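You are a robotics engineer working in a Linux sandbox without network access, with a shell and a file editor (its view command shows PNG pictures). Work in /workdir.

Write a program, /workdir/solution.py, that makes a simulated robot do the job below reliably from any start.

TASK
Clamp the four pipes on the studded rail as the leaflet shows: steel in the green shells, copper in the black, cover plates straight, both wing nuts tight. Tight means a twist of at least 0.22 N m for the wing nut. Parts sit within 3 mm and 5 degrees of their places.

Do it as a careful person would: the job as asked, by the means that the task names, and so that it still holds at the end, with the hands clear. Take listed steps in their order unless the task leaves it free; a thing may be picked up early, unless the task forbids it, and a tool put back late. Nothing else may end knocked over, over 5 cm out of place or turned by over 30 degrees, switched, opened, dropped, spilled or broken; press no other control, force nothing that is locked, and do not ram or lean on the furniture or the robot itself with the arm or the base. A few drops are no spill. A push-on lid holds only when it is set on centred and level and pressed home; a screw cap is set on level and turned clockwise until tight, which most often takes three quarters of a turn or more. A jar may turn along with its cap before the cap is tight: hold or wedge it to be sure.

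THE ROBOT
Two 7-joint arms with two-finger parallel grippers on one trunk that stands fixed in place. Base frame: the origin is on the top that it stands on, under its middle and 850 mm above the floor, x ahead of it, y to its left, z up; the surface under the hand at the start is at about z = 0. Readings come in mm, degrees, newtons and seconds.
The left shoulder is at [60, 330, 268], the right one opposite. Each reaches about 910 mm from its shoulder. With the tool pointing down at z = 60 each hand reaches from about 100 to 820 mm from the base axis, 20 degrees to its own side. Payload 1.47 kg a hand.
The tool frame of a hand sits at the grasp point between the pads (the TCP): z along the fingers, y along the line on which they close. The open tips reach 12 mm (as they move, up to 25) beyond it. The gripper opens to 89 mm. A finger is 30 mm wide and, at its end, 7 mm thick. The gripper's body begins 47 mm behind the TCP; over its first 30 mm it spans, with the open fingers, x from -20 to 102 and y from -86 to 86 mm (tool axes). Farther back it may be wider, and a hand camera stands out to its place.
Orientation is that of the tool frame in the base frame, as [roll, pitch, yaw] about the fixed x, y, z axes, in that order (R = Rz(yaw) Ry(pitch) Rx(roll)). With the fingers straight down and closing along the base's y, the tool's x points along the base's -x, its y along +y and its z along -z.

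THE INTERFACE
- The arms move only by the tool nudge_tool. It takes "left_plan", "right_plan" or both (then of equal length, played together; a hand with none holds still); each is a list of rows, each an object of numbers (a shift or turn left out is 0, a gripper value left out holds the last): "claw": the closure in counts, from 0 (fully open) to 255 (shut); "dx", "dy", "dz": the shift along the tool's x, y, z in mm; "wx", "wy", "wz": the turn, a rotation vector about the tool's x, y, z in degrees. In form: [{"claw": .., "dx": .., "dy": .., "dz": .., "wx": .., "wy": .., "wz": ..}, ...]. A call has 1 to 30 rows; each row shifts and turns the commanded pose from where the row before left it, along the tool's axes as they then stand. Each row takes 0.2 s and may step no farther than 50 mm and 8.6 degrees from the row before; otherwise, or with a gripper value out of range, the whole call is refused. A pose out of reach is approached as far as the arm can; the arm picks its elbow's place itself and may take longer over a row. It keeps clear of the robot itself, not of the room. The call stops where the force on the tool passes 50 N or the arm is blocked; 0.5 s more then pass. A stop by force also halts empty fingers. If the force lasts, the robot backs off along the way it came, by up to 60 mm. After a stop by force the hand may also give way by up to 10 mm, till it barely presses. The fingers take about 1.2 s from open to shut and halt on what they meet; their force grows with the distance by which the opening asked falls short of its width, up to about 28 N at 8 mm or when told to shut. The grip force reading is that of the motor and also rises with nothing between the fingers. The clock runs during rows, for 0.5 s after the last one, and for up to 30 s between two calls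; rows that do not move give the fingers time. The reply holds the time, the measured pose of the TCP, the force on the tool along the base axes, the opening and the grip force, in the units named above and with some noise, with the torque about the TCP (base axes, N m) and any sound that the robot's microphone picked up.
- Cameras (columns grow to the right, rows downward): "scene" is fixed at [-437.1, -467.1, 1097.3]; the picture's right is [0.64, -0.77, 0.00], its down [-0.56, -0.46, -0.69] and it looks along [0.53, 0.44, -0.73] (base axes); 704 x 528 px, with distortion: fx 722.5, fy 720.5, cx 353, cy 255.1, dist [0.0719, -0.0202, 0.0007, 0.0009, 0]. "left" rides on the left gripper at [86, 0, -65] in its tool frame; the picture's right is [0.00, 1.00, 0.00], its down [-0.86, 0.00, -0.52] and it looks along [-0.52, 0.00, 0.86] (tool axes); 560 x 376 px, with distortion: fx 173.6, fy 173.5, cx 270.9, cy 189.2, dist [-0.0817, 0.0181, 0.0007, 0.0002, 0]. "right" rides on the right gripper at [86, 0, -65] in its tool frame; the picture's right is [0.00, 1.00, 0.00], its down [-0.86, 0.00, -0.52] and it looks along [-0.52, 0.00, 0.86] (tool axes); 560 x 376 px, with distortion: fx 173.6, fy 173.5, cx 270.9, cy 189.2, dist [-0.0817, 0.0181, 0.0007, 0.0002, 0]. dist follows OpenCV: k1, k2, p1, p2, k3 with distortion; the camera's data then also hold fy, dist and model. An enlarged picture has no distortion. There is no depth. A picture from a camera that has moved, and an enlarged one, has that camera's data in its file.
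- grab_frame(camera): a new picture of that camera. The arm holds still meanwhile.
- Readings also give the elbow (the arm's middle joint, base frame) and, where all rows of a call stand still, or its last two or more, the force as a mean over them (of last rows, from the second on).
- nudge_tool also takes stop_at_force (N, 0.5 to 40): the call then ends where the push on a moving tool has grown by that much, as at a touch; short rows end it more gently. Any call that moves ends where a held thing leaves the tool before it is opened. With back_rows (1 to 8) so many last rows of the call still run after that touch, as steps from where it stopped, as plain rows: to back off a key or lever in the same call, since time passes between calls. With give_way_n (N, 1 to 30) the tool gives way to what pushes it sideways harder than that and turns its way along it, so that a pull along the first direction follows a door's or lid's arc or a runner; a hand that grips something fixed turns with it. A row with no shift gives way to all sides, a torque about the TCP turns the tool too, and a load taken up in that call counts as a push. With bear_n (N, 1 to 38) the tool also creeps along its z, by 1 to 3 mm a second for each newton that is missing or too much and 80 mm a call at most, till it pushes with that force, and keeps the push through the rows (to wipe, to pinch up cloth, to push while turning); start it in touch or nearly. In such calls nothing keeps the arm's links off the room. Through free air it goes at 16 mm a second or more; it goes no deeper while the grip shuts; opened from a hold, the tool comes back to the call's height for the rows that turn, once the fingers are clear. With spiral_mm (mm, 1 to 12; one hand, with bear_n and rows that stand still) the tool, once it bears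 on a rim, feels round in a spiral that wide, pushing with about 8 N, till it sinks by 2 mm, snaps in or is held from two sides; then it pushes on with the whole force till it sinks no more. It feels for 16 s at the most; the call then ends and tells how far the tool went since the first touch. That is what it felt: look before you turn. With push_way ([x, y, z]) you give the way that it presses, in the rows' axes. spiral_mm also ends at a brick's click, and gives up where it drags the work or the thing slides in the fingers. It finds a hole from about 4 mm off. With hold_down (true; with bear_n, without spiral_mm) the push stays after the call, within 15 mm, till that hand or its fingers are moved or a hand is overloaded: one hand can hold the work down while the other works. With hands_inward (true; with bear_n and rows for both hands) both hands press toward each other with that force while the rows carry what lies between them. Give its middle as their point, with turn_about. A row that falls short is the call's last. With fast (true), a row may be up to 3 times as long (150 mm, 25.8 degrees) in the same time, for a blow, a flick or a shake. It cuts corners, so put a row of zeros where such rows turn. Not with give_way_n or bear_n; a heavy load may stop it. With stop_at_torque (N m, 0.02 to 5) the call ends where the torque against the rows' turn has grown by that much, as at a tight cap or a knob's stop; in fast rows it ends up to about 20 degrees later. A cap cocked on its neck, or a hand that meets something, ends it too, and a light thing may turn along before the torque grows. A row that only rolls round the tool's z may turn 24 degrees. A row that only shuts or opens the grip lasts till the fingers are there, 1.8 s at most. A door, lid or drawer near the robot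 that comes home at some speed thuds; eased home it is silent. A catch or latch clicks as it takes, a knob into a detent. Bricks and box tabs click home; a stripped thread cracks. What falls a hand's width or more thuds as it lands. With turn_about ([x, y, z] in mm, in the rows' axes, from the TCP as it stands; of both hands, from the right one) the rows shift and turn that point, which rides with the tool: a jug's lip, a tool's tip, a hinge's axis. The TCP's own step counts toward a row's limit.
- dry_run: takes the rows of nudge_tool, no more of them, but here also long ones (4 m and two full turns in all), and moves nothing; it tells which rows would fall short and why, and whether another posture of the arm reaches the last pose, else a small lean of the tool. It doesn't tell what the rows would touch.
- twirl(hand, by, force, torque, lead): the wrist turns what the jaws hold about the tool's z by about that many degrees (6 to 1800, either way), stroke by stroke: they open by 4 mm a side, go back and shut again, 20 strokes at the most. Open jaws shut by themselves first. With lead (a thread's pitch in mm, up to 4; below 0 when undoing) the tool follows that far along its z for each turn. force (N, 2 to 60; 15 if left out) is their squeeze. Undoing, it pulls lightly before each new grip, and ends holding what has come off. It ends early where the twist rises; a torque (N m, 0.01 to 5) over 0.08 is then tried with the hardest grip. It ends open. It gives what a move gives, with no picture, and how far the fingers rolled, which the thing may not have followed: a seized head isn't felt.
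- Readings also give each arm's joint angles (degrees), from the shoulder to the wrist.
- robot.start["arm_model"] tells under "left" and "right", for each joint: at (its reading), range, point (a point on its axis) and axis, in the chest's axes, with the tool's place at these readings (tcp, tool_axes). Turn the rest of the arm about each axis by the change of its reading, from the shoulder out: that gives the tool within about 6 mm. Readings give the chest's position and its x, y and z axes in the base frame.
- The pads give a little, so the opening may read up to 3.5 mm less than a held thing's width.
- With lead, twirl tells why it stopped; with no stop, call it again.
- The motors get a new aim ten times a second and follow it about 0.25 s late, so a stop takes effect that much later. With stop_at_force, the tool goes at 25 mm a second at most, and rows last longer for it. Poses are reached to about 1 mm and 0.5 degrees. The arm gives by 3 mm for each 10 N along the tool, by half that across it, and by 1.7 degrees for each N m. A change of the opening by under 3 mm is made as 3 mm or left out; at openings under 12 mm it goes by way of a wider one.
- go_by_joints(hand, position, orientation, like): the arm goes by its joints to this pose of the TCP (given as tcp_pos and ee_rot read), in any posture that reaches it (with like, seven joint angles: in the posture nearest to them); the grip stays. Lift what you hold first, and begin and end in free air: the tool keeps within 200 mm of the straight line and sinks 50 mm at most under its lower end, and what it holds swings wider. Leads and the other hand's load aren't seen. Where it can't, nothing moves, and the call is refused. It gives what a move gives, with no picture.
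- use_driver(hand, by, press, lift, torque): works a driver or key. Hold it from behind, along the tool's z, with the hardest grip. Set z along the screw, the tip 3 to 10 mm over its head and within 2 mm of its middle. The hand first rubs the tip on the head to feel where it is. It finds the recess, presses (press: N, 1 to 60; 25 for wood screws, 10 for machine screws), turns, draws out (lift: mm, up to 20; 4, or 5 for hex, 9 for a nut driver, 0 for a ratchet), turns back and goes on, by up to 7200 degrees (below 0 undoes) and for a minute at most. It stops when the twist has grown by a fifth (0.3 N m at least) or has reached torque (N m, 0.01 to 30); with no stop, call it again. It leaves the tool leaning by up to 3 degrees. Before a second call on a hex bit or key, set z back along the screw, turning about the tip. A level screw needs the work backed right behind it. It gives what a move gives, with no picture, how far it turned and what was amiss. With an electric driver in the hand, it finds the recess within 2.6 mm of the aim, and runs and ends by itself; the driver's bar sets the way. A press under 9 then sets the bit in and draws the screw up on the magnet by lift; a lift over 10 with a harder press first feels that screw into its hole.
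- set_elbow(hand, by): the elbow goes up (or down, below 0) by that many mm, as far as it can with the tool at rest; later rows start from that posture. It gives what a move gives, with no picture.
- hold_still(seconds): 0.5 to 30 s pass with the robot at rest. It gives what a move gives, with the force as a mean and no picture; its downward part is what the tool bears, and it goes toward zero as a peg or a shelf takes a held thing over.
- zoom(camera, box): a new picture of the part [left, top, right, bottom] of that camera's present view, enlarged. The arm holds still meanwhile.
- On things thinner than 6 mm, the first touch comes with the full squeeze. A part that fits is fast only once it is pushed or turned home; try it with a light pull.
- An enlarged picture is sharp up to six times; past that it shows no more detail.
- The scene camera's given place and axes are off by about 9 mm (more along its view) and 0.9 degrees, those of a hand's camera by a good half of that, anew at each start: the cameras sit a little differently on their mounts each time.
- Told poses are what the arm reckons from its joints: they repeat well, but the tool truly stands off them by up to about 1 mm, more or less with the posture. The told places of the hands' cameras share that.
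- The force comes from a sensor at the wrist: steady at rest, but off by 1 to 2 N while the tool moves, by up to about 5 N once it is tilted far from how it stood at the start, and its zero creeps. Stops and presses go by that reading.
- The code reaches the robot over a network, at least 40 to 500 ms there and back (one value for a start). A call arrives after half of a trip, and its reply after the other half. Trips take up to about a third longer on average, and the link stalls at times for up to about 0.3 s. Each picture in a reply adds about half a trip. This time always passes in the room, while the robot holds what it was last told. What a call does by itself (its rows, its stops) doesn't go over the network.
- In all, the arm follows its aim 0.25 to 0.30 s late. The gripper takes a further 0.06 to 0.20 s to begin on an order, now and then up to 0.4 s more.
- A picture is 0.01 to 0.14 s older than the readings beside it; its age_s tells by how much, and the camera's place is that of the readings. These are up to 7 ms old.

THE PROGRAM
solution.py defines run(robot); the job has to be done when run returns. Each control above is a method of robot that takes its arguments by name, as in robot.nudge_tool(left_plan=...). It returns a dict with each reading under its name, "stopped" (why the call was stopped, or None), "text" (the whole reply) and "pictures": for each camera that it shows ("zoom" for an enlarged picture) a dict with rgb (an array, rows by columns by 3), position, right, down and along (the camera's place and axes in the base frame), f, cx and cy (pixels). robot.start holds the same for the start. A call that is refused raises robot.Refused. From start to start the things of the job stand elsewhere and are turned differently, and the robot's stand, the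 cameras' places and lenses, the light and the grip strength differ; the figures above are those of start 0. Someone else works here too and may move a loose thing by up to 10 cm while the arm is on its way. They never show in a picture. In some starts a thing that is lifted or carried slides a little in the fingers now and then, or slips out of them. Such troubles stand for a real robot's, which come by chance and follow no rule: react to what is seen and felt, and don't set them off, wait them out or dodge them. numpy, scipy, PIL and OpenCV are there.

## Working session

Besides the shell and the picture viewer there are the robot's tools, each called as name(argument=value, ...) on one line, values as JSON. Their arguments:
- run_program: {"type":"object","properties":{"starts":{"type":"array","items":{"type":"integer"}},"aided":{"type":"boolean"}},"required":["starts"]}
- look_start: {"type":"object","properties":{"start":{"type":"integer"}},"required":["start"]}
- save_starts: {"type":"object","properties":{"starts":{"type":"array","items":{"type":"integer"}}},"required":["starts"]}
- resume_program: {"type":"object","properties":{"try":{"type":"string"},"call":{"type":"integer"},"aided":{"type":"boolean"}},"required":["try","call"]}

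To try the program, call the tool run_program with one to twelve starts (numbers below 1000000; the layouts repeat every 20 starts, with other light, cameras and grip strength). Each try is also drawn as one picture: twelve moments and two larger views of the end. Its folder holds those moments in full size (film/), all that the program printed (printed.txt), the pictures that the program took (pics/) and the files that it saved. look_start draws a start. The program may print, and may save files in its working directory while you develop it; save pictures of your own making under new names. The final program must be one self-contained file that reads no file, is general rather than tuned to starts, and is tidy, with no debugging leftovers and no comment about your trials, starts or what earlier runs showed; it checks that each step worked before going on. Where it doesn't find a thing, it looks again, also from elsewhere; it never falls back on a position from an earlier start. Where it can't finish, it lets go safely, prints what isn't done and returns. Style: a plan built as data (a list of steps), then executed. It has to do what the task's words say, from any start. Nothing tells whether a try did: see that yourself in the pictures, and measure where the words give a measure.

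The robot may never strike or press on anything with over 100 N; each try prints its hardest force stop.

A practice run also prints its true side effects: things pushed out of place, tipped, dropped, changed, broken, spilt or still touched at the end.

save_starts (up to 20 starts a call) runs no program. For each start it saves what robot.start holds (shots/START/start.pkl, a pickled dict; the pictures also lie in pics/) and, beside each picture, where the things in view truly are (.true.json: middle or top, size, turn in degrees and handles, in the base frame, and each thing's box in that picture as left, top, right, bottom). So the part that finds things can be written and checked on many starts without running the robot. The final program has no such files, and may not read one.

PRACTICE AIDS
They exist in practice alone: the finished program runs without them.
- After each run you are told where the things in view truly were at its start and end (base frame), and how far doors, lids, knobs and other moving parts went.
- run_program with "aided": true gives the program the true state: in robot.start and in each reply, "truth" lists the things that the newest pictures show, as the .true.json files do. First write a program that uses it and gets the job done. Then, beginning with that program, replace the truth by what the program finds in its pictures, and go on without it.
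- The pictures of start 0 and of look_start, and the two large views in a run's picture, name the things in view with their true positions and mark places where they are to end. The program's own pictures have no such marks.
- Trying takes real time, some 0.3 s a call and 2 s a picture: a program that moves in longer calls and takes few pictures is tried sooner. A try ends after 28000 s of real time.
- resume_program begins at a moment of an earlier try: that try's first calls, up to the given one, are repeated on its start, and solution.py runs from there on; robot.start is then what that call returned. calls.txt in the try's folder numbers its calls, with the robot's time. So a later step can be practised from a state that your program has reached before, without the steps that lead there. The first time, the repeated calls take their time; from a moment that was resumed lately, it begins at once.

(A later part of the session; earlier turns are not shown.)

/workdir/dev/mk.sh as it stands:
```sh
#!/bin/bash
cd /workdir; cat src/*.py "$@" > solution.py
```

```bash
cd /workdir && cat src/g_handle.py src/h_job.py; cat dev/hook.py
```

```text
# ---------------------------------------------------------------- taking and putting

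def look_at(hand, part, margin):
    return snap(hand, apply(part.pose, part.kind.shape.corners), margin)


def nearest_twin(kind, pose, like):
    return min((pose @ twin for twin in kind.twins), key=lambda twin: apart(twin, like)[1])


def fit_on_rail(cell, view, part, pose):
    """The fit of a part near a level pose on the rail."""
    kind, solids = part.kind, [solid for other in cell.parts if other is not part for solid in other.solids()]
    if kind.is_pipe:
        return fit_pipe(view, kind, pose, solids, 20, 1.5)
    fits = [fit_part([view], kind, pose @ turn(z=yaw), solids, [2, 2, 0.01, 0.01, 0.01, 5], [3, 2, 1.2, 0.8, 0.6]) for yaw in (0, 9, -9)]
    return max(fits, key=lambda fit: fit.evidence)


def remeasure(cell, hand, part, radius):
    """Measures a part anew from where the hand is; it is lost if it does not show within the radius."""
    kind, view = part.kind, look_at(hand, part, radius + 8)
    if part.pose[2, 3] > SEAT:
        fit = fit_on_rail(cell, view, part, part.pose)
    else:
        fit = identify(cell, [view], kind, part.pose[:3, 3], radius, part.pose, part)
    if fit.quality > kind.least:
        part.pose = nearest_twin(kind, fit.pose, part.pose)
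    elif kind.is_pipe or part.pose[2, 3] < SEAT:       # what is on a stud cannot have left it
        cell.lose(part)
        raise Trouble(f'the {kind.name} is not where it was')


def grasp(hand, part, grip):
    """Goes in along the fingers and shuts them on the part."""
    tool, opening = part.pose @ grip.pose, hand.gap
    short, narrow = (1.5, max(grip.width - 3.7, 1.5)) if grip.final else (5, 3)      # any hold will do to lay a nut elsewhere
    hand.approach(tool @ shift(z=-30))
    if not hand.feel(tool, 5) or apart(hand.pose, tool)[0] < short:
        hand.shut()
        if narrow < hand.gap < grip.width + short + 0.5:
            x, _, z, _, pitch, _ = untwist(inverse(hand.pose) @ tool)
            hand.load, hand.load_pose = part, twist([x, 0, z, 0, pitch, 0]) @ inverse(grip.pose)
            return
        hand.open(opening)
    hand.retreat(tool @ shift(z=-HOVER))
    raise Trouble(f'the fingers did not get hold of the {part.kind.name}')


def seen_in_hand(hand, slides=()):
    """The load's pose in the tool's frame, as the camera shows it; a slide (down, and tipped) has to fit clearly better than none."""
    part, pose = hand.load, hand.pose @ hand.load_pose
    if part.kind.is_pipe:
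        return hand.load_pose
    view = snap(hand, apply(pose, part.kind.shape.corners), 12)
    guesses = [nudged(pose, [0, 0, down, 0, tipped, 0], hand.pose) for down, tipped in ((0, 0), *slides)]
    fits = [fit_part([view], part.kind, guess, [], [3, 0.3, 2, 0.5, 5, 1], [4, 3, 2, 1.2, 0.8, 0.6], hand.pose) for guess in guesses]
    return inverse(hand.pose) @ max(fits, key=lambda fit: fit.quality + 0.14 * (fit is fits[0])).pose


def take(cell, part, carry):
    hand, grip, planned = carry.hand, carry.grip, part.pose
    hand.open(carry.opening)
    hand.travel(way_in(planned @ grip.pose), carry.taking)
    remeasure(cell, hand, part, 12)
    if max(apart(planned, part.pose)) > 9 or finger_room(cell.solids(part), (part.pose @ grip.pose)[None], [hand.gap, grip.width])[0] < -0.5:
        raise Trouble(f'the {part.kind.name} needs another grip')
    grasp(hand, part, grip)
    hand.load_origin, hand.load_seen = part.pose, seen_in_hand(hand)
    hand.retreat(shift(z=headroom(part.kind, part.pose)) @ hand.aim)


def bring(hand, goal, like):
    """Carries the load to above a goal, and allows for its sliding in the fingers on the way."""
    kind = hand.load.kind
    hand.travel(way_down(kind, goal, inverse(hand.load_pose)), like)
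    seen = seen_in_hand(hand, ((4, 0), (4, 7), (4, -7)))
    distance, degrees = apart(hand.load_seen, seen)
    if distance > 1 or degrees > 1.5:
        hand.load_pose, hand.load_seen = seen @ inverse(hand.load_seen) @ hand.load_pose, seen


def lower(hand, goal, start=12.0):
    """Lets the load down to a goal until it touches; a nut stays just short of that, or it may spring out."""
    tool = goal @ inverse(hand.load_pose)
    hand.approach(shift(z=start) @ tool)
    hand.feel(shift(z=0.5 if hand.load.kind is NUT else -2.5) @ tool, 3, 2)


def release(hand):
    """Opens a little, and draws back to where the camera sees the part."""
    rise, start = headroom(hand.load.kind, hand.load.pose), hand.aim
    hand.open(openings(hand.gap)[1])
    if start[2, 2] > -0.99:
        hand.retreat(start @ shift(z=-30))
    hand.retreat(shift(z=start[2, 3] + rise - hand.aim[2, 3]) @ hand.aim)


def put_down(cell, hand, goal, like=None):
    """Sets the load on the bench."""
    part = hand.load
    bring(hand, goal, like)
    lower(hand, goal)
    release(hand)
    part.pose = goal
    remeasure(cell, hand, part, 20)


def rake_out(cell, part, rake):
    """Pushes a part to where it can be taken."""
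    hand, poker, planned = rake.hand, rake.poker, part.pose
    if poker.pipe:
        take(cell, poker.pipe, poker.fetch)
        hand.travel(rake.poses()[:1], rake.posture)
    else:
        hand.open(30)
        hand.travel(rake.poses()[:1], rake.posture)
        remeasure(cell, hand, part, 12)
        if apart(planned, part.pose)[0] > 4:
            raise Trouble(f'the {part.kind.name} needs another push')
        hand.shut()
    part.barred.append(rake.way)
    hand.approach(rake.pose(back=20))
    if not hand.feel(rake.pose(), 3, 3) or apart(hand.pose, rake.start)[0] < 2.5:
        hand.feel(rake.pose(1), 6)
        part.pose = shift(*(0.95 if part.kind.is_pipe else 0.6) * (hand.pose - rake.start)[:3, 3]) @ part.pose
        hand.retreat(shift(*-3 * unit(rake.way)) @ hand.aim)
    hand.retreat(hand.aim @ shift(*-poker.hover * poker.end[:3, 2]))
    if poker.pipe:
        cell.lose(part)
        put_down(cell, hand, hand.load_origin, poker.fetch.taking)
    else:
        hand.open(50)
        remeasure(cell, hand, part, 15 + 0.6 * np.linalg.norm(rake.way))
        if apart(planned, part.pose)[0] > 8:
            part.barred.clear()


# ---------------------------------------------------------------- mounting

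PITCH, SNUG, TIGHT = 1.25, 0.13, 0.37       # the thread's pitch, and torques in N m


def above(hand, goal):
    """How high the load is above its goal."""
    return (hand.pose @ hand.load_pose)[2, 3] - goal[2, 3]


def pecks(hand, goal):
    """Sets the load on the stud's tip, at its goal and then round it; yields how far the stud goes into its hole."""
    rim = STUD_TIP - goal[2, 3] + hand.load.kind.shape.half[2]
    for x, y in [(0, 0), *arc(0, 0, 1.6, count=7), *arc(0, 0, 3.2, count=13)]:
        hand.glide(shift(x, y, rim + 4) @ goal @ inverse(hand.load_pose))
        hand.press(4, [{}] * 13, give_way_n=1.5)
        yield rim - above(hand, goal)
        hand.retreat(shift(z=rim + 4 - above(hand, goal)) @ hand.aim)


def rail_in(cell, view):
    return fit_rail(cell, [view], view.hand.bias @ cell.rail, [2, 2, 0.01, 0.01, 0.01, 1], [4, 3, 2, 1.2, 0.8, 0.6]).pose


def measure_mounted(cell, hand, part):
    """The poses of a part and of the rail, as one view shows both, so that the camera's errors cancel."""
    points = apply(part.pose, part.kind.shape.corners)
    if part.kind.is_pipe:
        points = np.vstack([part.pose[:3, 3], points[(points - part.pose[:3, 3]) @ hand.pose[:3, 0] > 0]])
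    view = snap(hand, points, 25)
    fit = fit_on_rail(cell, view, part, part.pose)
    if fit.quality < 0.6 * part.kind.least:
        raise Trouble(f'the {part.kind.name} does not show in its place')
    rail = rail_in(cell, view)
    distance, degrees = apart(rail, hand.bias @ cell.rail)
    if distance > 2.5 or degrees > 1:
        find_rail(cell, hand)
        rail = rail_in(cell, view)
    return fit.pose, rail


def make_sure(cell, hand, part, grip, place):
    """Checks that a part sits in its place, and sets it right if it does not."""
    for leeway in (1.4, 1.6, 1.9, 2.2):
        part.pose, rail = measure_mounted(cell, hand, part)
        goal = nearest_twin(part.kind, rail @ place, part.pose)
        distance, degrees = apart(part.pose, goal)
        along = abs((inverse(goal) @ part.pose)[0, 3])
        if distance < 3 and degrees < 2.5 and (along < leeway or not part.kind.is_pipe):
            part.pose, part.placed = cell.rail @ place, True
            return
        grip = min((other for _, other, _ in usable_grips(cell, part)), key=lambda other: sum(apart(other.pose, grip.pose)), default=grip)
        hand.open(openings(grip.width)[1])
        hand.travel(way_in(part.pose @ grip.pose))
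        grasp(hand, part, grip)
        hand.glide(shift(z=1.5) @ hand.aim)
        lower(hand, goal, 1.5)
        release(hand)
        part.pose = goal
    raise Trouble(f'the {part.kind.name} does not stay in its place')


def lay_on(cell, carry, place):
    """Mounts the shell, pipe or plate that is held, giving way to whatever guides it."""
    hand, goal = carry.hand, carry.goal
    part = hand.load
    if part.kind.is_pipe:
        hand.approach(shift(z=12) @ goal @ inverse(hand.load_pose))
        hand.press(6, [{}] * 13, give_way_n=1.5)
    elif any(depth > 4 for depth in pecks(hand, goal)):
        for _ in range(3):
            if (height := above(hand, goal) - part.kind.overreach) > 2.5:
                hand.press(4, [{}] * min(30, 5 + int(height / 1.5)), give_way_n=1.5)
    lowest, highest = (-9, 9) if part.kind.is_pipe else (-3, 5 + part.kind.overreach)     # a pipe's height in the fingers is not seen
    if not lowest < above(hand, goal) < highest:
        raise Misfit(f'the {part.kind.name} did not come to its seat')
    aside = part.pose[:2, 3] - goal[:2, 3]
    release(hand)
    part.pose = shift(*aside) @ goal
    make_sure(cell, hand, part, carry.grip, place)


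def start_thread(hand, goal):
    """Turns the nut onto its stud until it holds a light pull, and gives its pose then."""
    nut = hand.load
    for depth in pecks(hand, goal):
        if depth < 1:
            continue
        first, down = nut.pose, -UP @ hand.aim[:3, :3]
        hand.press(5, [row(spin=7.5 * down)] * 24, give_way_n=1.5, turn_about=hand.load_pose[:3, 3].tolist())
        last = nut.pose
        hand.press(3, [{}] * 5, UP, give_way_n=1.5)
        if above(hand, last) < 2.5:
            return shift(*(first + last)[:2, 3] / 2 - goal[:2, 3], last[2, 3] - goal[2, 3]) @ goal @ turn(z=180)
        hand.nudge([row(spin=-7.5 * down)] * 24)
    raise Misfit('the thread did not take')


def screw_on(cell, carry, place):
    """Mounts the nut that is held, half a turn at a time, and tightens it."""
    hand, nut, grip = carry.hand, carry.hand.load, carry.grip.pose
    nut.pose, nut.placed = start_thread(hand, carry.goal), True
    turned, torque = 180.0, 0.0
    while torque < TIGHT:
        if turned > 172:
            hand.open(50)
            hand.nudge([{'wz': -22.5}] * 8)
            nut.pose, turned, idle, snug = nut.pose @ turn(z=180), turned - 180, hand.read('wrist_torque')[2], torque > SNUG / 2
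            hand.glide(shift(z=1) @ nut.pose @ grip)
            hand.shut()
        start = hand.pose
        if snug:
            hand.nudge([{'wz': 2.5}] * 2 + [{}] * 2)
        else:
            snug = hand.nudge([{'wz': 12, 'dz': PITCH / 30}] * 15, stop_at_torque=SNUG)
        degrees = (untwist(inverse(start) @ hand.pose)[5] + 90) % 360 - 90
        nut.pose, turned = nut.pose @ twist([0, 0, -PITCH * degrees / 360, 0, 0, -degrees]), turned + degrees
        torque = hand.read('wrist_torque')[2] - idle
        if nut.pose[2, 3] < carry.goal[2, 3] - 3:
            raise Trouble('the wing nut does not get tight')
    hand.open(50)
    hand.retreat(shift(z=HOVER) @ hand.aim)
    if nut.pose[2, 3] > carry.goal[2, 3] + 3:
        raise Trouble('the wing nut jams above its seat')


# ---------------------------------------------------------------- the job

def choose_part(cell, step):
    """The part that is easiest to bring to a step's place, and the carry or push that comes next for it."""
    kind, goals = step.kind, step.goals(cell)
    if cell.count(kind) < kind.count:
        survey(cell, [kind], cell.last_seen.get(kind))
    parts = sorted((part for part in cell.parts if part.kind is kind and not part.placed),
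                   key=lambda part: (part.pose[2, 3] < SEAT, round(overturn(part.pose, goals) / 45), part.pose[1, 3]))
    parts = [part for part in parts if overturn(part.pose, goals) < overturn(parts[0].pose, goals) + 100]
    for part in parts:
        if carry := plan_carry(cell, part, goals):
            return part, carry
    for part in parts:
        if part.pose[2, 3] < SEAT and (rake := plan_rake(cell, part)):
            return part, rake
    for part in parts:
        cell.lose(part)
    raise Impasse(f'no {kind.name} can be taken' if parts else f'no {kind.name} is to be found')


def let_go(cell, hand):
    """Puts what a hand holds back where it came from, else on a free spot, else on whatever is under it."""
    part, origin = hand.load, hand.load_origin
    elsewhere = [laid(part.kind, shift(*spot - origin[:3, 3]) @ origin, BOARD_TOP) for spot in free_spots(cell, part)]
    hand.retreat(shift(z=headroom(part.kind, part.pose)) @ hand.aim)
    for goal in [origin] * int(origin[2, 3] < SEAT and hand.load_seen is not None) + elsewhere:
        with contextlib.suppress(Trouble):
            if hand.load_seen is not None:
                put_down(cell, hand, goal)
            else:
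                hand.travel(way_down(part.kind, goal, inverse(hand.load_pose)))
                break
        if not hand.load:
            return
    any(hand.feel(shift(z=-100) @ hand.aim) for _ in range(5))
    release(hand)
    cell.lose(part)


def recover(cell):
    """Empties the hands and brings them into the clear."""
    for hand in cell.hands:
        with contextlib.suppress(Trouble):
            if hand.load:
                let_go(cell, hand)
            if finger_room(cell.solids(), hand.pose[None], [hand.gap])[0] < 10:
                hand.open(max(hand.gap, 20))
                hand.retreat(hand.aim @ shift(z=-LIFT))


def draw_out(cell, attempts=6):
    """Rakes out the parts that the fingers cannot get at, while there is still a pipe to do it with."""
    kinds = BLACK, PLATE, NUT
    for _ in range(attempts):
        for kind in kinds:
            survey(cell, [kind], cell.last_seen.get(kind))
        trapped = [part for part in cell.parts if part.kind in kinds and part.pose[2, 3] < SEAT and not usable_grips(cell, part)]
        rakes = [(part, rake) for part in trapped if not (rake := plan_rake(cell, part)) or rake.poker.pipe]
        if not rakes:
            return
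        part, rake = rakes[0]
        try:
            rake_out(cell, part, rake) if rake else cell.lose(part)
        except Trouble as trouble:
            print(f'raking: {trouble}')
            recover(cell)


@dataclass
class Chore:
    """A step that prepares others."""
    words: str
    carry_out: object


@dataclass
class Step:
    """A step that mounts one part."""
    words: str
    kind: Kind
    place: np.ndarray       # in the rail's frame
    mount: object = lay_on

    def goals(self, cell):
        turns = [turn(z=yaw) for yaw in range(0, 360, 45)] if self.kind is NUT else self.kind.twins
        return [cell.rail @ self.place @ twin for twin in turns]

    def carry_out(self, cell, attempts=20):
        done, impasses = sum(part.placed for part in cell.parts), 0
        for _ in range(attempts):
            try:
                part, move = choose_part(cell, self)
                if isinstance(move, Rake):
                    rake_out(cell, part, move)
                else:
                    part.shunned.append(move.grip)
                    take(cell, part, move)
                    if move.final:
                        move.goal = move.hand.bias @ move.goal
                        bring(move.hand, move.goal, move.setting)
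                        return self.mount(cell, move, self.place)
                    put_down(cell, move.hand, move.goal, move.setting)
                part.shunned.clear()
            except Trouble as trouble:
                print(f'{self.words}: {trouble}')
                recover(cell)
                impasses += isinstance(trouble, Impasse)
                if impasses > 3 or sum(part.placed for part in cell.parts) > done:
                    raise
                if isinstance(trouble, Misfit):
                    find_rail(cell, move.hand)
        raise Trouble('every attempt failed')


STUDS, FLIPPED, ALONG_RAIL = (('left', STUD_Y), ('right', -STUD_Y)), turn(x=180), turn(z=90)
PLAN = [
    Chore('board, rail and parts found', get_ready),
    *[Step(f'green shell, grooves up, on the {stud} stud', GREEN, shift(0, y, 125)) for stud, y in STUDS],
    *[Step(f'{which} steel pipe', STEEL, shift(x, 0, 134.1) @ ALONG_RAIL) for which, x in (('far', 24), ('near', -24))],
    *[Step(f'green shell, grooves down, on the {stud} stud', GREEN, shift(0, y, 143.1) @ FLIPPED) for stud, y in STUDS],
    *[Step(f'black shell, grooves up, on the {stud} stud', BLACK, shift(0, y, 159.2)) for stud, y in STUDS],
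    Chore('parts drawn out of tight places', draw_out),
    *[Step(f'{which} copper pipe', COPPER, shift(x, 0, 166.4) @ ALONG_RAIL) for which, x in (('far', 20), ('near', -20))],
    *[Step(f'black shell, grooves down, on the {stud} stud', BLACK, shift(0, y, 173.7) @ FLIPPED) for stud, y in STUDS],
    *[Step(f'cover plate on the {stud} stud', PLATE, shift(0, y, 183.3)) for stud, y in STUDS],
    *[Step(f'wing nut tight on the {stud} stud', NUT, shift(0, y, 196.3), screw_on) for stud, y in STUDS],
]


def run(robot):
    cell, to_do = Cell(robot), list(PLAN)
    try:
        while to_do:
            to_do[0].carry_out(cell)
            print(f'Done: {to_do.pop(0).words}')
    except Trouble as trouble:
        print(f'Stopped: {trouble}. Not done: {"; ".join(step.words for step in to_do)}.')
    for hand in cell.hands:
        with contextlib.suppress(Trouble):
            hand.park()

# ======== development hooks
import pickle, time, inspect
np.set_printoptions(precision=2,suppress=True,linewidth=170)
LOG={'n':0,'label':'','truth':None,'calls':0}
_view_init=View.__init__
def _saving_init(self,picture,hand):
    _view_init(self,picture,hand)
    fr=inspect.stack(0)[2]; L=fr.frame.f_locals; cell=hand.cell
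    if fr.function.startswith('<') or fr.function=='look_at': fr=inspect.stack(0)[3]; L=fr.frame.f_locals
    kind=L.get('kind') or getattr(L.get('part'),'kind',None)
    LOG['n']+=1; self.name='v%03d_%s%s'%(LOG['n'],fr.function.replace('_',''),'-'+hand.side[0]+('-'+kind.name.split()[0] if kind and fr.function!='survey' else ''))
    extra={k:L[k] for k in('point','radius','spot') if k in L}
    if 'part' in L and L['part'] in cell.parts: extra['part']=cell.parts.index(L['part'])
    pickle.dump(dict(png=cv2.imencode('.png',self.rgb)[1].tobytes(),f=self.focal,cx=self.centre[0],cy=self.centre[1],tool=self.tool,gap=self.gap,side=hand.side,camera=hand.camera,truth=LOG['truth'],extra=extra,rail=cell.rail,board=cell.board,robot=cell.robot_solids(),call=LOG['calls'],joints=[h.joints for h in cell.hands],parts=[(p.kind.name,p.pose,p.placed) for p in cell.parts],load=(hand.load.kind.name,hand.load_pose) if hand.load else None),open(self.name+'.pkl','wb'))
View.__init__=_saving_init
_call=Cell.call
def _logging_call(self,control,**a):
    LOG['calls']+=1
    try: r=_call(self,control,**a)
    except Refusal as e: note('REFUSED',e,a,[h.joints for h in self.hands]); raise
    if r.get('truth') is not None: LOG['truth']=r['truth']
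    return r
Cell.call=_logging_call
def note(*a): print(*a,file=open('log.txt','a'))
def things_of(t): return t['things'] if isinstance(t,dict) else t
_print=print
def print(*a,**k):
    if 'file' in k: return _print(*a,**k)
    note('##',round(LOG.get('t',0)),'call',LOG['calls'],*a)
    if not str(a[0]).startswith('Done'): _print(round(LOG.get('t',0)),*a)
def truth_near(kind,p):
    ts=[t for t in things_of(LOG['truth'] or []) if t['name'].split()[0]==kind.name.split()[0]]
    if not ts: return 'no truth'
    t=min(ts,key=lambda t:np.linalg.norm(np.array(t['centre'])-p)); return 'err %s (yaw %s tilt %s)'%((p-np.array(t['centre'])).round(1),t['yaw'],t['tilt'])
def yaw_of(P): return round(float(np.degrees(np.arctan2(P[1,0],P[0,0]))),1)
def wrap(name,after=None,before=None):
    f=globals()[name]
    def g(*a,**k):
        if before: before(*a,**k)
        r=f(*a,**k)
        if after: after(r,*a,**k)
        return r
    globals()[name]=g
def state(cell):
    ix=lambda p: cell.parts.index(p) if p else None
    return dict(board=cell.board,rail=cell.rail,parts=[(p.kind.name,p.pose,p.placed) for p in cell.parts],hands=[(h.camera,h.aim,ix(h.load),h.load_pose,h.load_origin,h.load_seen) for h in cell.hands],bias=[h.bias for h in cell.hands],reading={k:v for k,v in cell.reading.items() if k not in('pictures','truth')},start={k:(v if k!='pictures' else {c:{**p,'rgb':p['rgb'].shape} for c,p in v.items()}) for k,v in cell.robot.start.items() if k!='truth'},calls=LOG['calls'])
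def save_state(cell,name): pickle.dump(state(cell),open('s%03d_%s.pkl'%(LOG['calls'],name),'wb'))
def f1(x): return np.round(x,1)
wrap('identify',lambda f,cell,views,kind,point,*a,**k: note('  identify',[v.name for v in views],(point-cell.board[:3,3]).round(),'->',f1(f.pose[:3,3]-cell.board[:3,3]),'yaw',yaw_of(f.pose),'up',f.pose[2,:3],'q %.2f'%f.quality,truth_near(kind,f.pose[:3,3])))
wrap('fit_on_rail',lambda f,cell,view,part,pose: note('  on rail',view.name,f1(untwist(inverse(pose)@f.pose)),'q %.2f'%f.quality,truth_near(part.kind,f.pose[:3,3])))
wrap('fit_rail',lambda f,cell,views,*a: note('  rail',[v.name for v in views],f1(f.pose[:3,3]),yaw_of(f.pose),'q %.2f'%f.quality))
wrap('take',None,lambda cell,part,c: note(' take',LOG['calls'],part.kind.name,f1(part.pose[:3,3]-cell.board[:3,3]),c.hand.side,'FINAL' if c.final else 'stage','w %.1f o %.0f'%(c.grip.width,c.opening),'at',f1(c.grip.pose[:3,3]+c.grip.pose[:3,2]*finger_reach(c.grip.width)),'lean %.0f -> %.0f'%(angle((part.pose@c.grip.pose)[:3,2],-UP),angle((c.goal@c.grip.pose)[:3,2],-UP)),'goal',f1(c.goal[:3,3]-cell.board[:3,3]),'tip %.0f'%angle(c.goal[:3,2],UP)))
wrap('grasp',lambda r,hand,part,grip: note('  gap',hand.gap,'force',hand.read('force'),f1(untwist(hand.load_pose@grip.pose))))
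wrap('seen_in_hand',lambda r,hand,*a: note('  in hand',LOG['n'],f1(untwist(r@inverse(hand.load_pose))[3:]),f1(r[:3,3]-hand.load_pose[:3,3]),'gap',hand.gap,truth_near(hand.load.kind,(hand.pose@hand.load_pose)[:3,3])))
wrap('release',None,lambda hand: note('  release at',f1(untwist(inverse(hand.cell.rail)@hand.load.pose)[:3]),hand.read('force')))
wrap('choose_part',None,lambda cell,step: save_state(cell,'choose'))
_move=Hand.move
def _noting_move(self,control,**a):
    p,t=self.pose,self.cell.reading['time_s']
    try: return _move(self,control,**a)
    finally:
        r=self.cell.reading; LOG['t']=r['time_s']
        _print(LOG['calls'],round(r['time_s']),self.side[0],control[:5],*[k[:6] for k in a if k in('bear_n','spiral_mm','stop_at_force','stop_at_torque')],self.joints.round(),f1(self.pose[:3,3]),self.gap,self.read('force'),self.read('wrist_torque')[2],(r['stopped'] or '')[:150],file=open('moves.txt','a'))
        if r['stopped'] or 'bear_n' in a or 'stop_at_torque' in a or a.get(self.side+'_plan',[{}])[0]=={'wz':2.5}: note('    move',LOG['calls'],{k:v for k,v in a.items() if k in('bear_n','spiral_mm','stop_at_force','stop_at_torque')},f1(self.pose[:3,3]-p[:3,3]),'turn %.0f gap %.0f'%(untwist(inverse(p)@self.pose)[5],self.gap),'F',self.read('force'),'T',self.read('wrist_torque'),'%.1fs'%(r['time_s']-t),(r['stopped'] or '')[:70])
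Hand.move=_noting_move
wrap('rake_out',lambda r,cell,part,d: note('  raked to',f1(part.pose[:3,3]-cell.board[:3,3])),lambda cell,part,d: note(' rake',LOG['calls'],part.kind.name,f1(part.pose[:3,3]-cell.board[:3,3]),d.hand.side,'by',d.way.round(),'tool z',d.start[:3,2],'y',d.start[:3,1],'end',f1((d.start@d.poker.end)[:3,3]-cell.board[:3,3]),(d.start@d.poker.end)[:3,2],'PIPE' if d.poker.pipe else ''))
wrap('calibrate',lambda r,hand: note('  camera',hand.side,f1(untwist(inverse(CAMERA)@hand.camera))))
def restore_state(robot,S,fresh=True):
    """A cell in a saved state; the readings are the robot's if fresh."""
    now=robot.start; st=dict(S['start']); st['pictures']={c:{**p,'rgb':np.zeros(p['rgb'],np.uint8)} for c,p in st['pictures'].items()}
    robot.start=st; cell=Cell(robot); cell.reading=now if fresh and 'left_tcp_pos' in now else S['reading']
    kinds={k.name:k for k in(GREEN,BLACK,STEEL,COPPER,PLATE,NUT)}
    cell.board,cell.rail=S['board'],S['rail']; cell.parts=[Part(kinds[n],P,pl) for n,P,pl in S['parts']]
    for h,(h.camera,h.aim,i,h.load_pose,h.load_origin,h.load_seen) in zip(cell.hands,S['hands']): h.load=None if i is None else cell.parts[i]
    for h,b in zip(cell.hands,S.get('bias',[])): h.bias=b
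    LOG['calls']=S['calls']; return cell
```

```bash
cd /workdir && bash dev/mk.sh dev/hook.py dev/jam.py && python3 -c "import solution"
```

```text
(no output)
```

run_program(starts=[200,201,206,209], aided=true)

```text
start 200: the program crashed; ended at 470 s after 301 calls; force stops 0; side effects: none; picture: runs/048_start200/film.png
truly, at the start (base frame, mm): green clamp shell middle [257.0, 82.0, 21.0], turned 23.0 degrees; green clamp shell middle [106.0, 45.0, 9.0], turned -2.0 degrees; green clamp shell middle [190.0, -70.0, 21.0], turned -90.0 degrees; green clamp shell middle [190.0, -140.0, 21.0], turned -90.0 degrees; steel pipe middle [290.0, 495.0, 32.0], turned 0.0 degrees; steel pipe middle [290.0, 551.0, 32.0], turned 0.0 degrees; black clamp shell middle [118.0, 175.0, 16.0], turned -87.0 degrees; black clamp shell middle [291.0, 0.0, 19.0], turned -90.0 degrees; black clamp shell middle [291.0, -70.0, 19.0], turned -90.0 degrees; black clamp shell middle [291.0, -140.0, 19.0], turned -90.0 degrees; copper pipe middle [290.0, 604.0, 29.0], turned 0.0 degrees; copper pipe middle [290.0, 654.0, 29.0], turned 0.0 degrees; cover plate middle [390.0, -15.0, 24.0], turned -90.0 degrees; cover plate middle [390.0, -80.0, 24.0], turned -90.0 degrees; wing nut middle [503.0, -72.0, 20.0], turned 8.0 degrees; wing nut middle [427.0, -185.0, 10.0], turned 98.0 degrees
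truly, at the end (base frame, mm): green clamp shell middle [235.0, 312.0, 125.0], turned 90.0 degrees; green clamp shell middle [234.0, 188.0, 125.0], turned -90.0 degrees; green clamp shell middle [190.0, -70.0, 21.0], turned -90.0 degrees; green clamp shell middle [190.0, -140.0, 21.0], turned -90.0 degrees; steel pipe middle [468.0, 780.0, 13.0], turned -54.0 degrees; steel pipe middle [290.0, 495.0, 32.0], turned -180.0 degrees; black clamp shell middle [118.0, 175.0, 16.0], turned -87.0 degrees; black clamp shell middle [291.0, 0.0, 19.0], turned -90.0 degrees; black clamp shell middle [291.0, -70.0, 19.0], turned -90.0 degrees; black clamp shell middle [291.0, -140.0, 19.0], turned -90.0 degrees; copper pipe middle [290.0, 604.0, 29.0], turned 0.0 degrees; copper pipe middle [290.0, 654.0, 29.0], turned 0.0 degrees; cover plate middle [390.0, -15.0, 24.0], turned -90.0 degrees; cover plate middle [390.0, -80.0, 24.0], turned -90.0 degrees; wing nut middle [503.0, -72.0, 20.0], turned 8.0 degrees; wing nut middle [427.0, -185.0, 10.0], turned 98.0 degrees
88 green shell, grooves up, on the left stud: the green shell is not where it was
194 LAID steel pipe 6 455 11
270 OK
339 laying: the steel pipe slipped out of the fingers
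398 OK
466 LAID steel pipe 122 419 -50
Traceback (most recent call last):
  File "solution.py", line 2326, in jam_run
    for step in PLAN[3:5] if kind is STEEL else PLAN[10:12]: step.carry_out(cell)
                                                             ~~~~~~~~~~~~~~^^^^^^
  File "solution.py", line 2162, in carry_out
    part, move = choose_part(cell, self)
                 ~~~~~~~~~~~^^^^^^^^^^^^
  File "solution.py", line 2251, in g
    r=f(*a,**k)
  File "solution.py", line 2076, in choose_part
    survey(cell, [kind], cell.last_seen.get(kind))
    ~~~~~~^^^^^^^^^^^^^^^^^^^^^^^^^^^^^^^^^^^^^^^^
  File "solution.py", line 1344, in survey
    discover(cell, view, kind)
    ~~~~~~~~^^^^^^^^^^^^^^^^^^
  File "solution.py", line 1328, in discover
    failures += not examine(cell, view.hand, kind, point, 0.5 * kind.shape.half[0] + 6)
                    ~~~~~~~^^^^^^^^^^^^^^^^^^^^^^^^^^^^^^^^^^^^^^^^^^^^^^^^^^^^^^^^^^^^
  File "solution.py", line 1312, in examine
    fit = identify(cell, [snap(hand, point, size + radius)], kind, point, radius, guess)
  File "solution.py", line 2252, in g
    if after: after(r,*a,**k)
              ~~~~~^^^^^^^^^^
  File "solution.py", line 2260, in <lambda>
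    wrap('identify',lambda f,cell,views,kind,point,*a,**k: note('  identify',[v.name for v in views],(point-cell.board[:3,3]).round(),'->',f1(f.pose[:3,3]-cell.board[:3,3]),'yaw',yaw_of(f.pose),'up',f.pose[2,:3],'q %.2f'%f.quality,truth_near(kind,f.pose[:3,3])))
                                                                                                                                              ~~~~~~^^^^^^
TypeError: 'NoneType' object is not subscriptable

start 201: the program ran to its end; ended at 635 s after 267 calls; force stops 0; side effects: none; picture: runs/048_start201/film.png
truly, at the start (base frame, mm): green clamp shell middle [117.0, 170.0, 18.0], turned -42.0 degrees; green clamp shell middle [190.0, -100.0, 21.0], turned -90.0 degrees; green clamp shell middle [190.0, -170.0, 21.0], turned -90.0 degrees; green clamp shell middle [190.0, -240.0, 21.0], turned -90.0 degrees; steel pipe middle [290.0, 395.0, 32.0], turned 0.0 degrees; steel pipe middle [290.0, 451.0, 32.0], turned 0.0 degrees; black clamp shell middle [291.0, -30.0, 19.0], turned -90.0 degrees; black clamp shell middle [312.0, -95.0, 19.0], turned -17.0 degrees; black clamp shell middle [291.0, -170.0, 19.0], turned -90.0 degrees; black clamp shell middle [291.0, -240.0, 19.0], turned -90.0 degrees; copper pipe middle [290.0, 504.0, 29.0], turned 0.0 degrees; copper pipe middle [290.0, 554.0, 29.0], turned 0.0 degrees; cover plate middle [390.0, -115.0, 24.0], turned -90.0 degrees; cover plate middle [390.0, -180.0, 24.0], turned -90.0 degrees; wing nut middle [485.0, -136.0, 20.0], turned 23.0 degrees; wing nut middle [368.0, -286.0, 9.0], turned -138.0 degrees
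truly, at the end (base frame, mm): green clamp shell middle [234.0, 88.0, 125.0], turned -90.0 degrees; green clamp shell middle [235.0, 212.0, 125.0], turned -90.0 degrees; green clamp shell middle [190.0, -170.0, 21.0], turned -90.0 degrees; green clamp shell middle [190.0, -240.0, 21.0], turned -90.0 degrees; steel pipe middle [239.0, 423.0, 39.0], turned -3.0 degrees; steel pipe middle [290.0, 451.0, 32.0], turned 0.0 degrees; black clamp shell middle [291.0, -30.0, 19.0], turned -90.0 degrees; black clamp shell middle [312.0, -95.0, 19.0], turned -17.0 degrees; black clamp shell middle [291.0, -170.0, 19.0], turned -90.0 degrees; black clamp shell middle [291.0, -240.0, 19.0], turned -90.0 degrees; copper pipe middle [289.0, 504.0, 29.0], turned 0.0 degrees; copper pipe middle [303.0, 554.0, 29.0], turned 0.0 degrees; cover plate middle [390.0, -115.0, 24.0], turned -90.0 degrees; cover plate middle [390.0, -180.0, 24.0], turned -90.0 degrees; wing nut middle [485.0, -136.0, 20.0], turned 23.0 degrees; wing nut middle [368.0, -286.0, 9.0], turned -138.0 degrees
234 LAID steel pipe -1 276 4
266 far steel pipe: the steel pipe is not where it was
282 far steel pipe: the steel pipe needs another push
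296 far steel pipe: the steel pipe needs another push
320 far steel pipe: the steel pipe is not where it was
342 far steel pipe: the steel pipe is not where it was
357 far steel pipe: the steel pipe is not where it was
376 far steel pipe: the steel pipe needs another push
385 far steel pipe: the steel pipe is not where it was
401 far steel pipe: the steel pipe is not where it was
416 far steel pipe: the steel pipe needs another push
424 far steel pipe: the steel pipe needs another push
433 far steel pipe: the steel pipe needs another push
448 far steel pipe: the steel pipe needs another push
457 far steel pipe: the steel pipe needs another push
482 far steel pipe: the steel pipe is not where it was
499 far steel pipe: the steel pipe needs another push
589 far steel pipe: the steel pipe needs another push
624 far steel pipe: the steel pipe needs another push
634 far steel pipe: the steel pipe needs another grip
634 Stopped every attempt failed

start 206: the program ran to its end; ended at 1172 s after 635 calls; force stops 0; side effects: none; picture: runs/048_start206/film.png
truly, at the start (base frame, mm): green clamp shell middle [170.0, 237.0, 19.0], turned 108.0 degrees; green clamp shell middle [258.0, 2.0, 21.0], turned 173.0 degrees; green clamp shell middle [240.0, -120.0, 21.0], turned -90.0 degrees; green clamp shell middle [240.0, -190.0, 21.0], turned -90.0 degrees; steel pipe middle [340.0, 445.0, 32.0], turned 0.0 degrees; steel pipe middle [340.0, 501.0, 32.0], turned 0.0 degrees; black clamp shell middle [341.0, 20.0, 19.0], turned -90.0 degrees; black clamp shell middle [423.0, -233.0, 17.0], turned -55.0 degrees; black clamp shell middle [341.0, -120.0, 19.0], turned -90.0 degrees; black clamp shell middle [341.0, -190.0, 19.0], turned -90.0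 degrees; copper pipe middle [340.0, 554.0, 29.0], turned 0.0 degrees; copper pipe middle [340.0, 604.0, 29.0], turned 0.0 degrees; cover plate middle [440.0, -65.0, 24.0], turned -90.0 degrees; cover plate middle [440.0, -130.0, 24.0], turned -90.0 degrees; wing nut middle [541.0, -216.0, 20.0], turned -61.0 degrees; wing nut middle [552.0, -156.0, 20.0], turned 152.0 degrees
truly, at the end (base frame, mm): green clamp shell middle [285.0, 138.0, 125.0], turned 90.0 degrees; green clamp shell middle [286.0, 262.0, 125.0], turned -90.0 degrees; green clamp shell middle [285.0, 138.0, 143.0], turned -90.0 degrees; green clamp shell middle [285.0, 262.0, 143.0], turned 90.0 degrees; steel pipe middle [261.0, 200.0, 134.0], turned -90.0 degrees; steel pipe middle [309.0, 200.0, 134.0], turned -90.0 degrees; black clamp shell middle [285.0, 137.0, 159.0], turned -90.0 degrees; black clamp shell middle [285.0, 262.0, 159.0], turned 90.0 degrees; black clamp shell middle [341.0, -120.0, 19.0], turned -90.0 degrees; black clamp shell middle [341.0, -190.0, 19.0], turned -90.0 degrees; copper pipe middle [305.0, 200.0, 166.0], turned -90.0 degrees; copper pipe middle [265.0, 200.0, 166.0], turned -90.0 degrees; cover plate middle [440.0, -65.0, 24.0], turned -90.0 degrees; cover plate middle [440.0, -130.0, 24.0], turned -90.0 degrees; wing nut middle [541.0, -216.0, 20.0], turned -61.0 degrees; wing nut middle [552.0, -156.0, 20.0], turned 152.0 degrees
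98 green shell, grooves up, on the left stud: the fingers did not get hold of the green shell
109 green shell, grooves up, on the left stud: the green shell is not where it was
166 green shell, grooves up, on the right stud: the green shell slipped out of the fingers
230 LAID steel pipe 55 352 -3
242 far steel pipe: the steel pipe needs another push
284 far steel pipe: the steel pipe needs another push
412 OK
486 LAID steel pipe 57 256 3
496 far steel pipe: the fingers did not get hold of the steel pipe
503 far steel pipe: the fingers did not get hold of the steel pipe
513 far steel pipe: the fingers did not get hold of the steel pipe
516 far steel pipe: the steel pipe needs another grip
524 far steel pipe: the steel pipe is not where it was
535 far steel pipe: the steel pipe needs another push
549 far steel pipe: the steel pipe needs another push
555 far steel pipe: the steel pipe needs another push
703 OK
779 LAID steel pipe 22 401 7
885 near steel pipe: the steel pipe needs another push
891 near steel pipe: the steel pipe is not where it was
947 OK
1109 LAID copper pipe 49 305 -4
1171 OK

start 209: the program ran to its end; ended at 866 s after 508 calls; force stops 0; side effects: none; picture: runs/048_start209/film.png
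truly, at the start (base frame, mm): green clamp shell middle [167.0, 2.0, 15.0], turned 0.0 degrees; green clamp shell middle [201.0, -125.0, 21.0], turned -70.0 degrees; green clamp shell middle [240.0, -220.0, 21.0], turned -90.0 degrees; green clamp shell middle [240.0, -290.0, 21.0], turned -90.0 degrees; steel pipe middle [340.0, 345.0, 32.0], turned 0.0 degrees; steel pipe middle [340.0, 401.0, 32.0], turned 0.0 degrees; black clamp shell middle [319.0, -63.0, 19.0], turned -36.0 degrees; black clamp shell middle [522.0, -139.0, 19.0], turned 58.0 degrees; black clamp shell middle [341.0, -220.0, 19.0], turned -90.0 degrees; black clamp shell middle [341.0, -290.0, 19.0], turned -90.0 degrees; copper pipe middle [340.0, 454.0, 29.0], turned 0.0 degrees; copper pipe middle [340.0, 504.0, 29.0], turned 0.0 degrees; cover plate middle [440.0, -165.0, 24.0], turned -90.0 degrees; cover plate middle [440.0, -230.0, 24.0], turned -90.0 degrees; wing nut middle [318.0, -145.0, 20.0], turned 18.0 degrees; wing nut middle [565.0, -232.0, 20.0], turned 88.0 degrees
truly, at the end (base frame, mm): green clamp shell middle [285.0, 38.0, 125.0], turned -90.0 degrees; green clamp shell middle [285.0, 162.0, 125.0], turned 90.0 degrees; green clamp shell middle [285.0, 37.0, 143.0], turned -90.0 degrees; green clamp shell middle [285.0, 162.0, 143.0], turned -90.0 degrees; steel pipe middle [309.0, 100.0, 134.0], turned 90.0 degrees; steel pipe middle [261.0, 99.0, 134.0], turned -90.0 degrees; black clamp shell middle [285.0, 37.0, 159.0], turned -90.0 degrees; black clamp shell middle [285.0, 162.0, 159.0], turned 90.0 degrees; black clamp shell middle [341.0, -220.0, 19.0], turned -90.0 degrees; black clamp shell middle [341.0, -290.0, 19.0], turned -90.0 degrees; copper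 pipe middle [305.0, 100.0, 166.0], turned -90.0 degrees; copper pipe middle [265.0, 100.0, 166.0], turned -90.0 degrees; cover plate middle [440.0, -165.0, 24.0], turned -90.0 degrees; cover plate middle [440.0, -230.0, 24.0], turned -90.0 degrees; wing nut middle [318.0, -145.0, 20.0], turned 18.0 degrees; wing nut middle [565.0, -232.0, 20.0], turned 88.0 degrees
176 LAID steel pipe 85 402 -2
215 near steel pipe: the steel pipe needs another push
244 near steel pipe: the steel pipe needs another push
249 near steel pipe: the steel pipe is not where it was
271 near steel pipe: the steel pipe needs another push
322 OK
386 LAID steel pipe 114 302 -1
443 OK
513 LAID steel pipe 18 339 -6
601 near steel pipe: the steel pipe needs another push
608 near steel pipe: the steel pipe needs another push
662 OK
811 LAID copper pipe 7 319 3
866 OK
```

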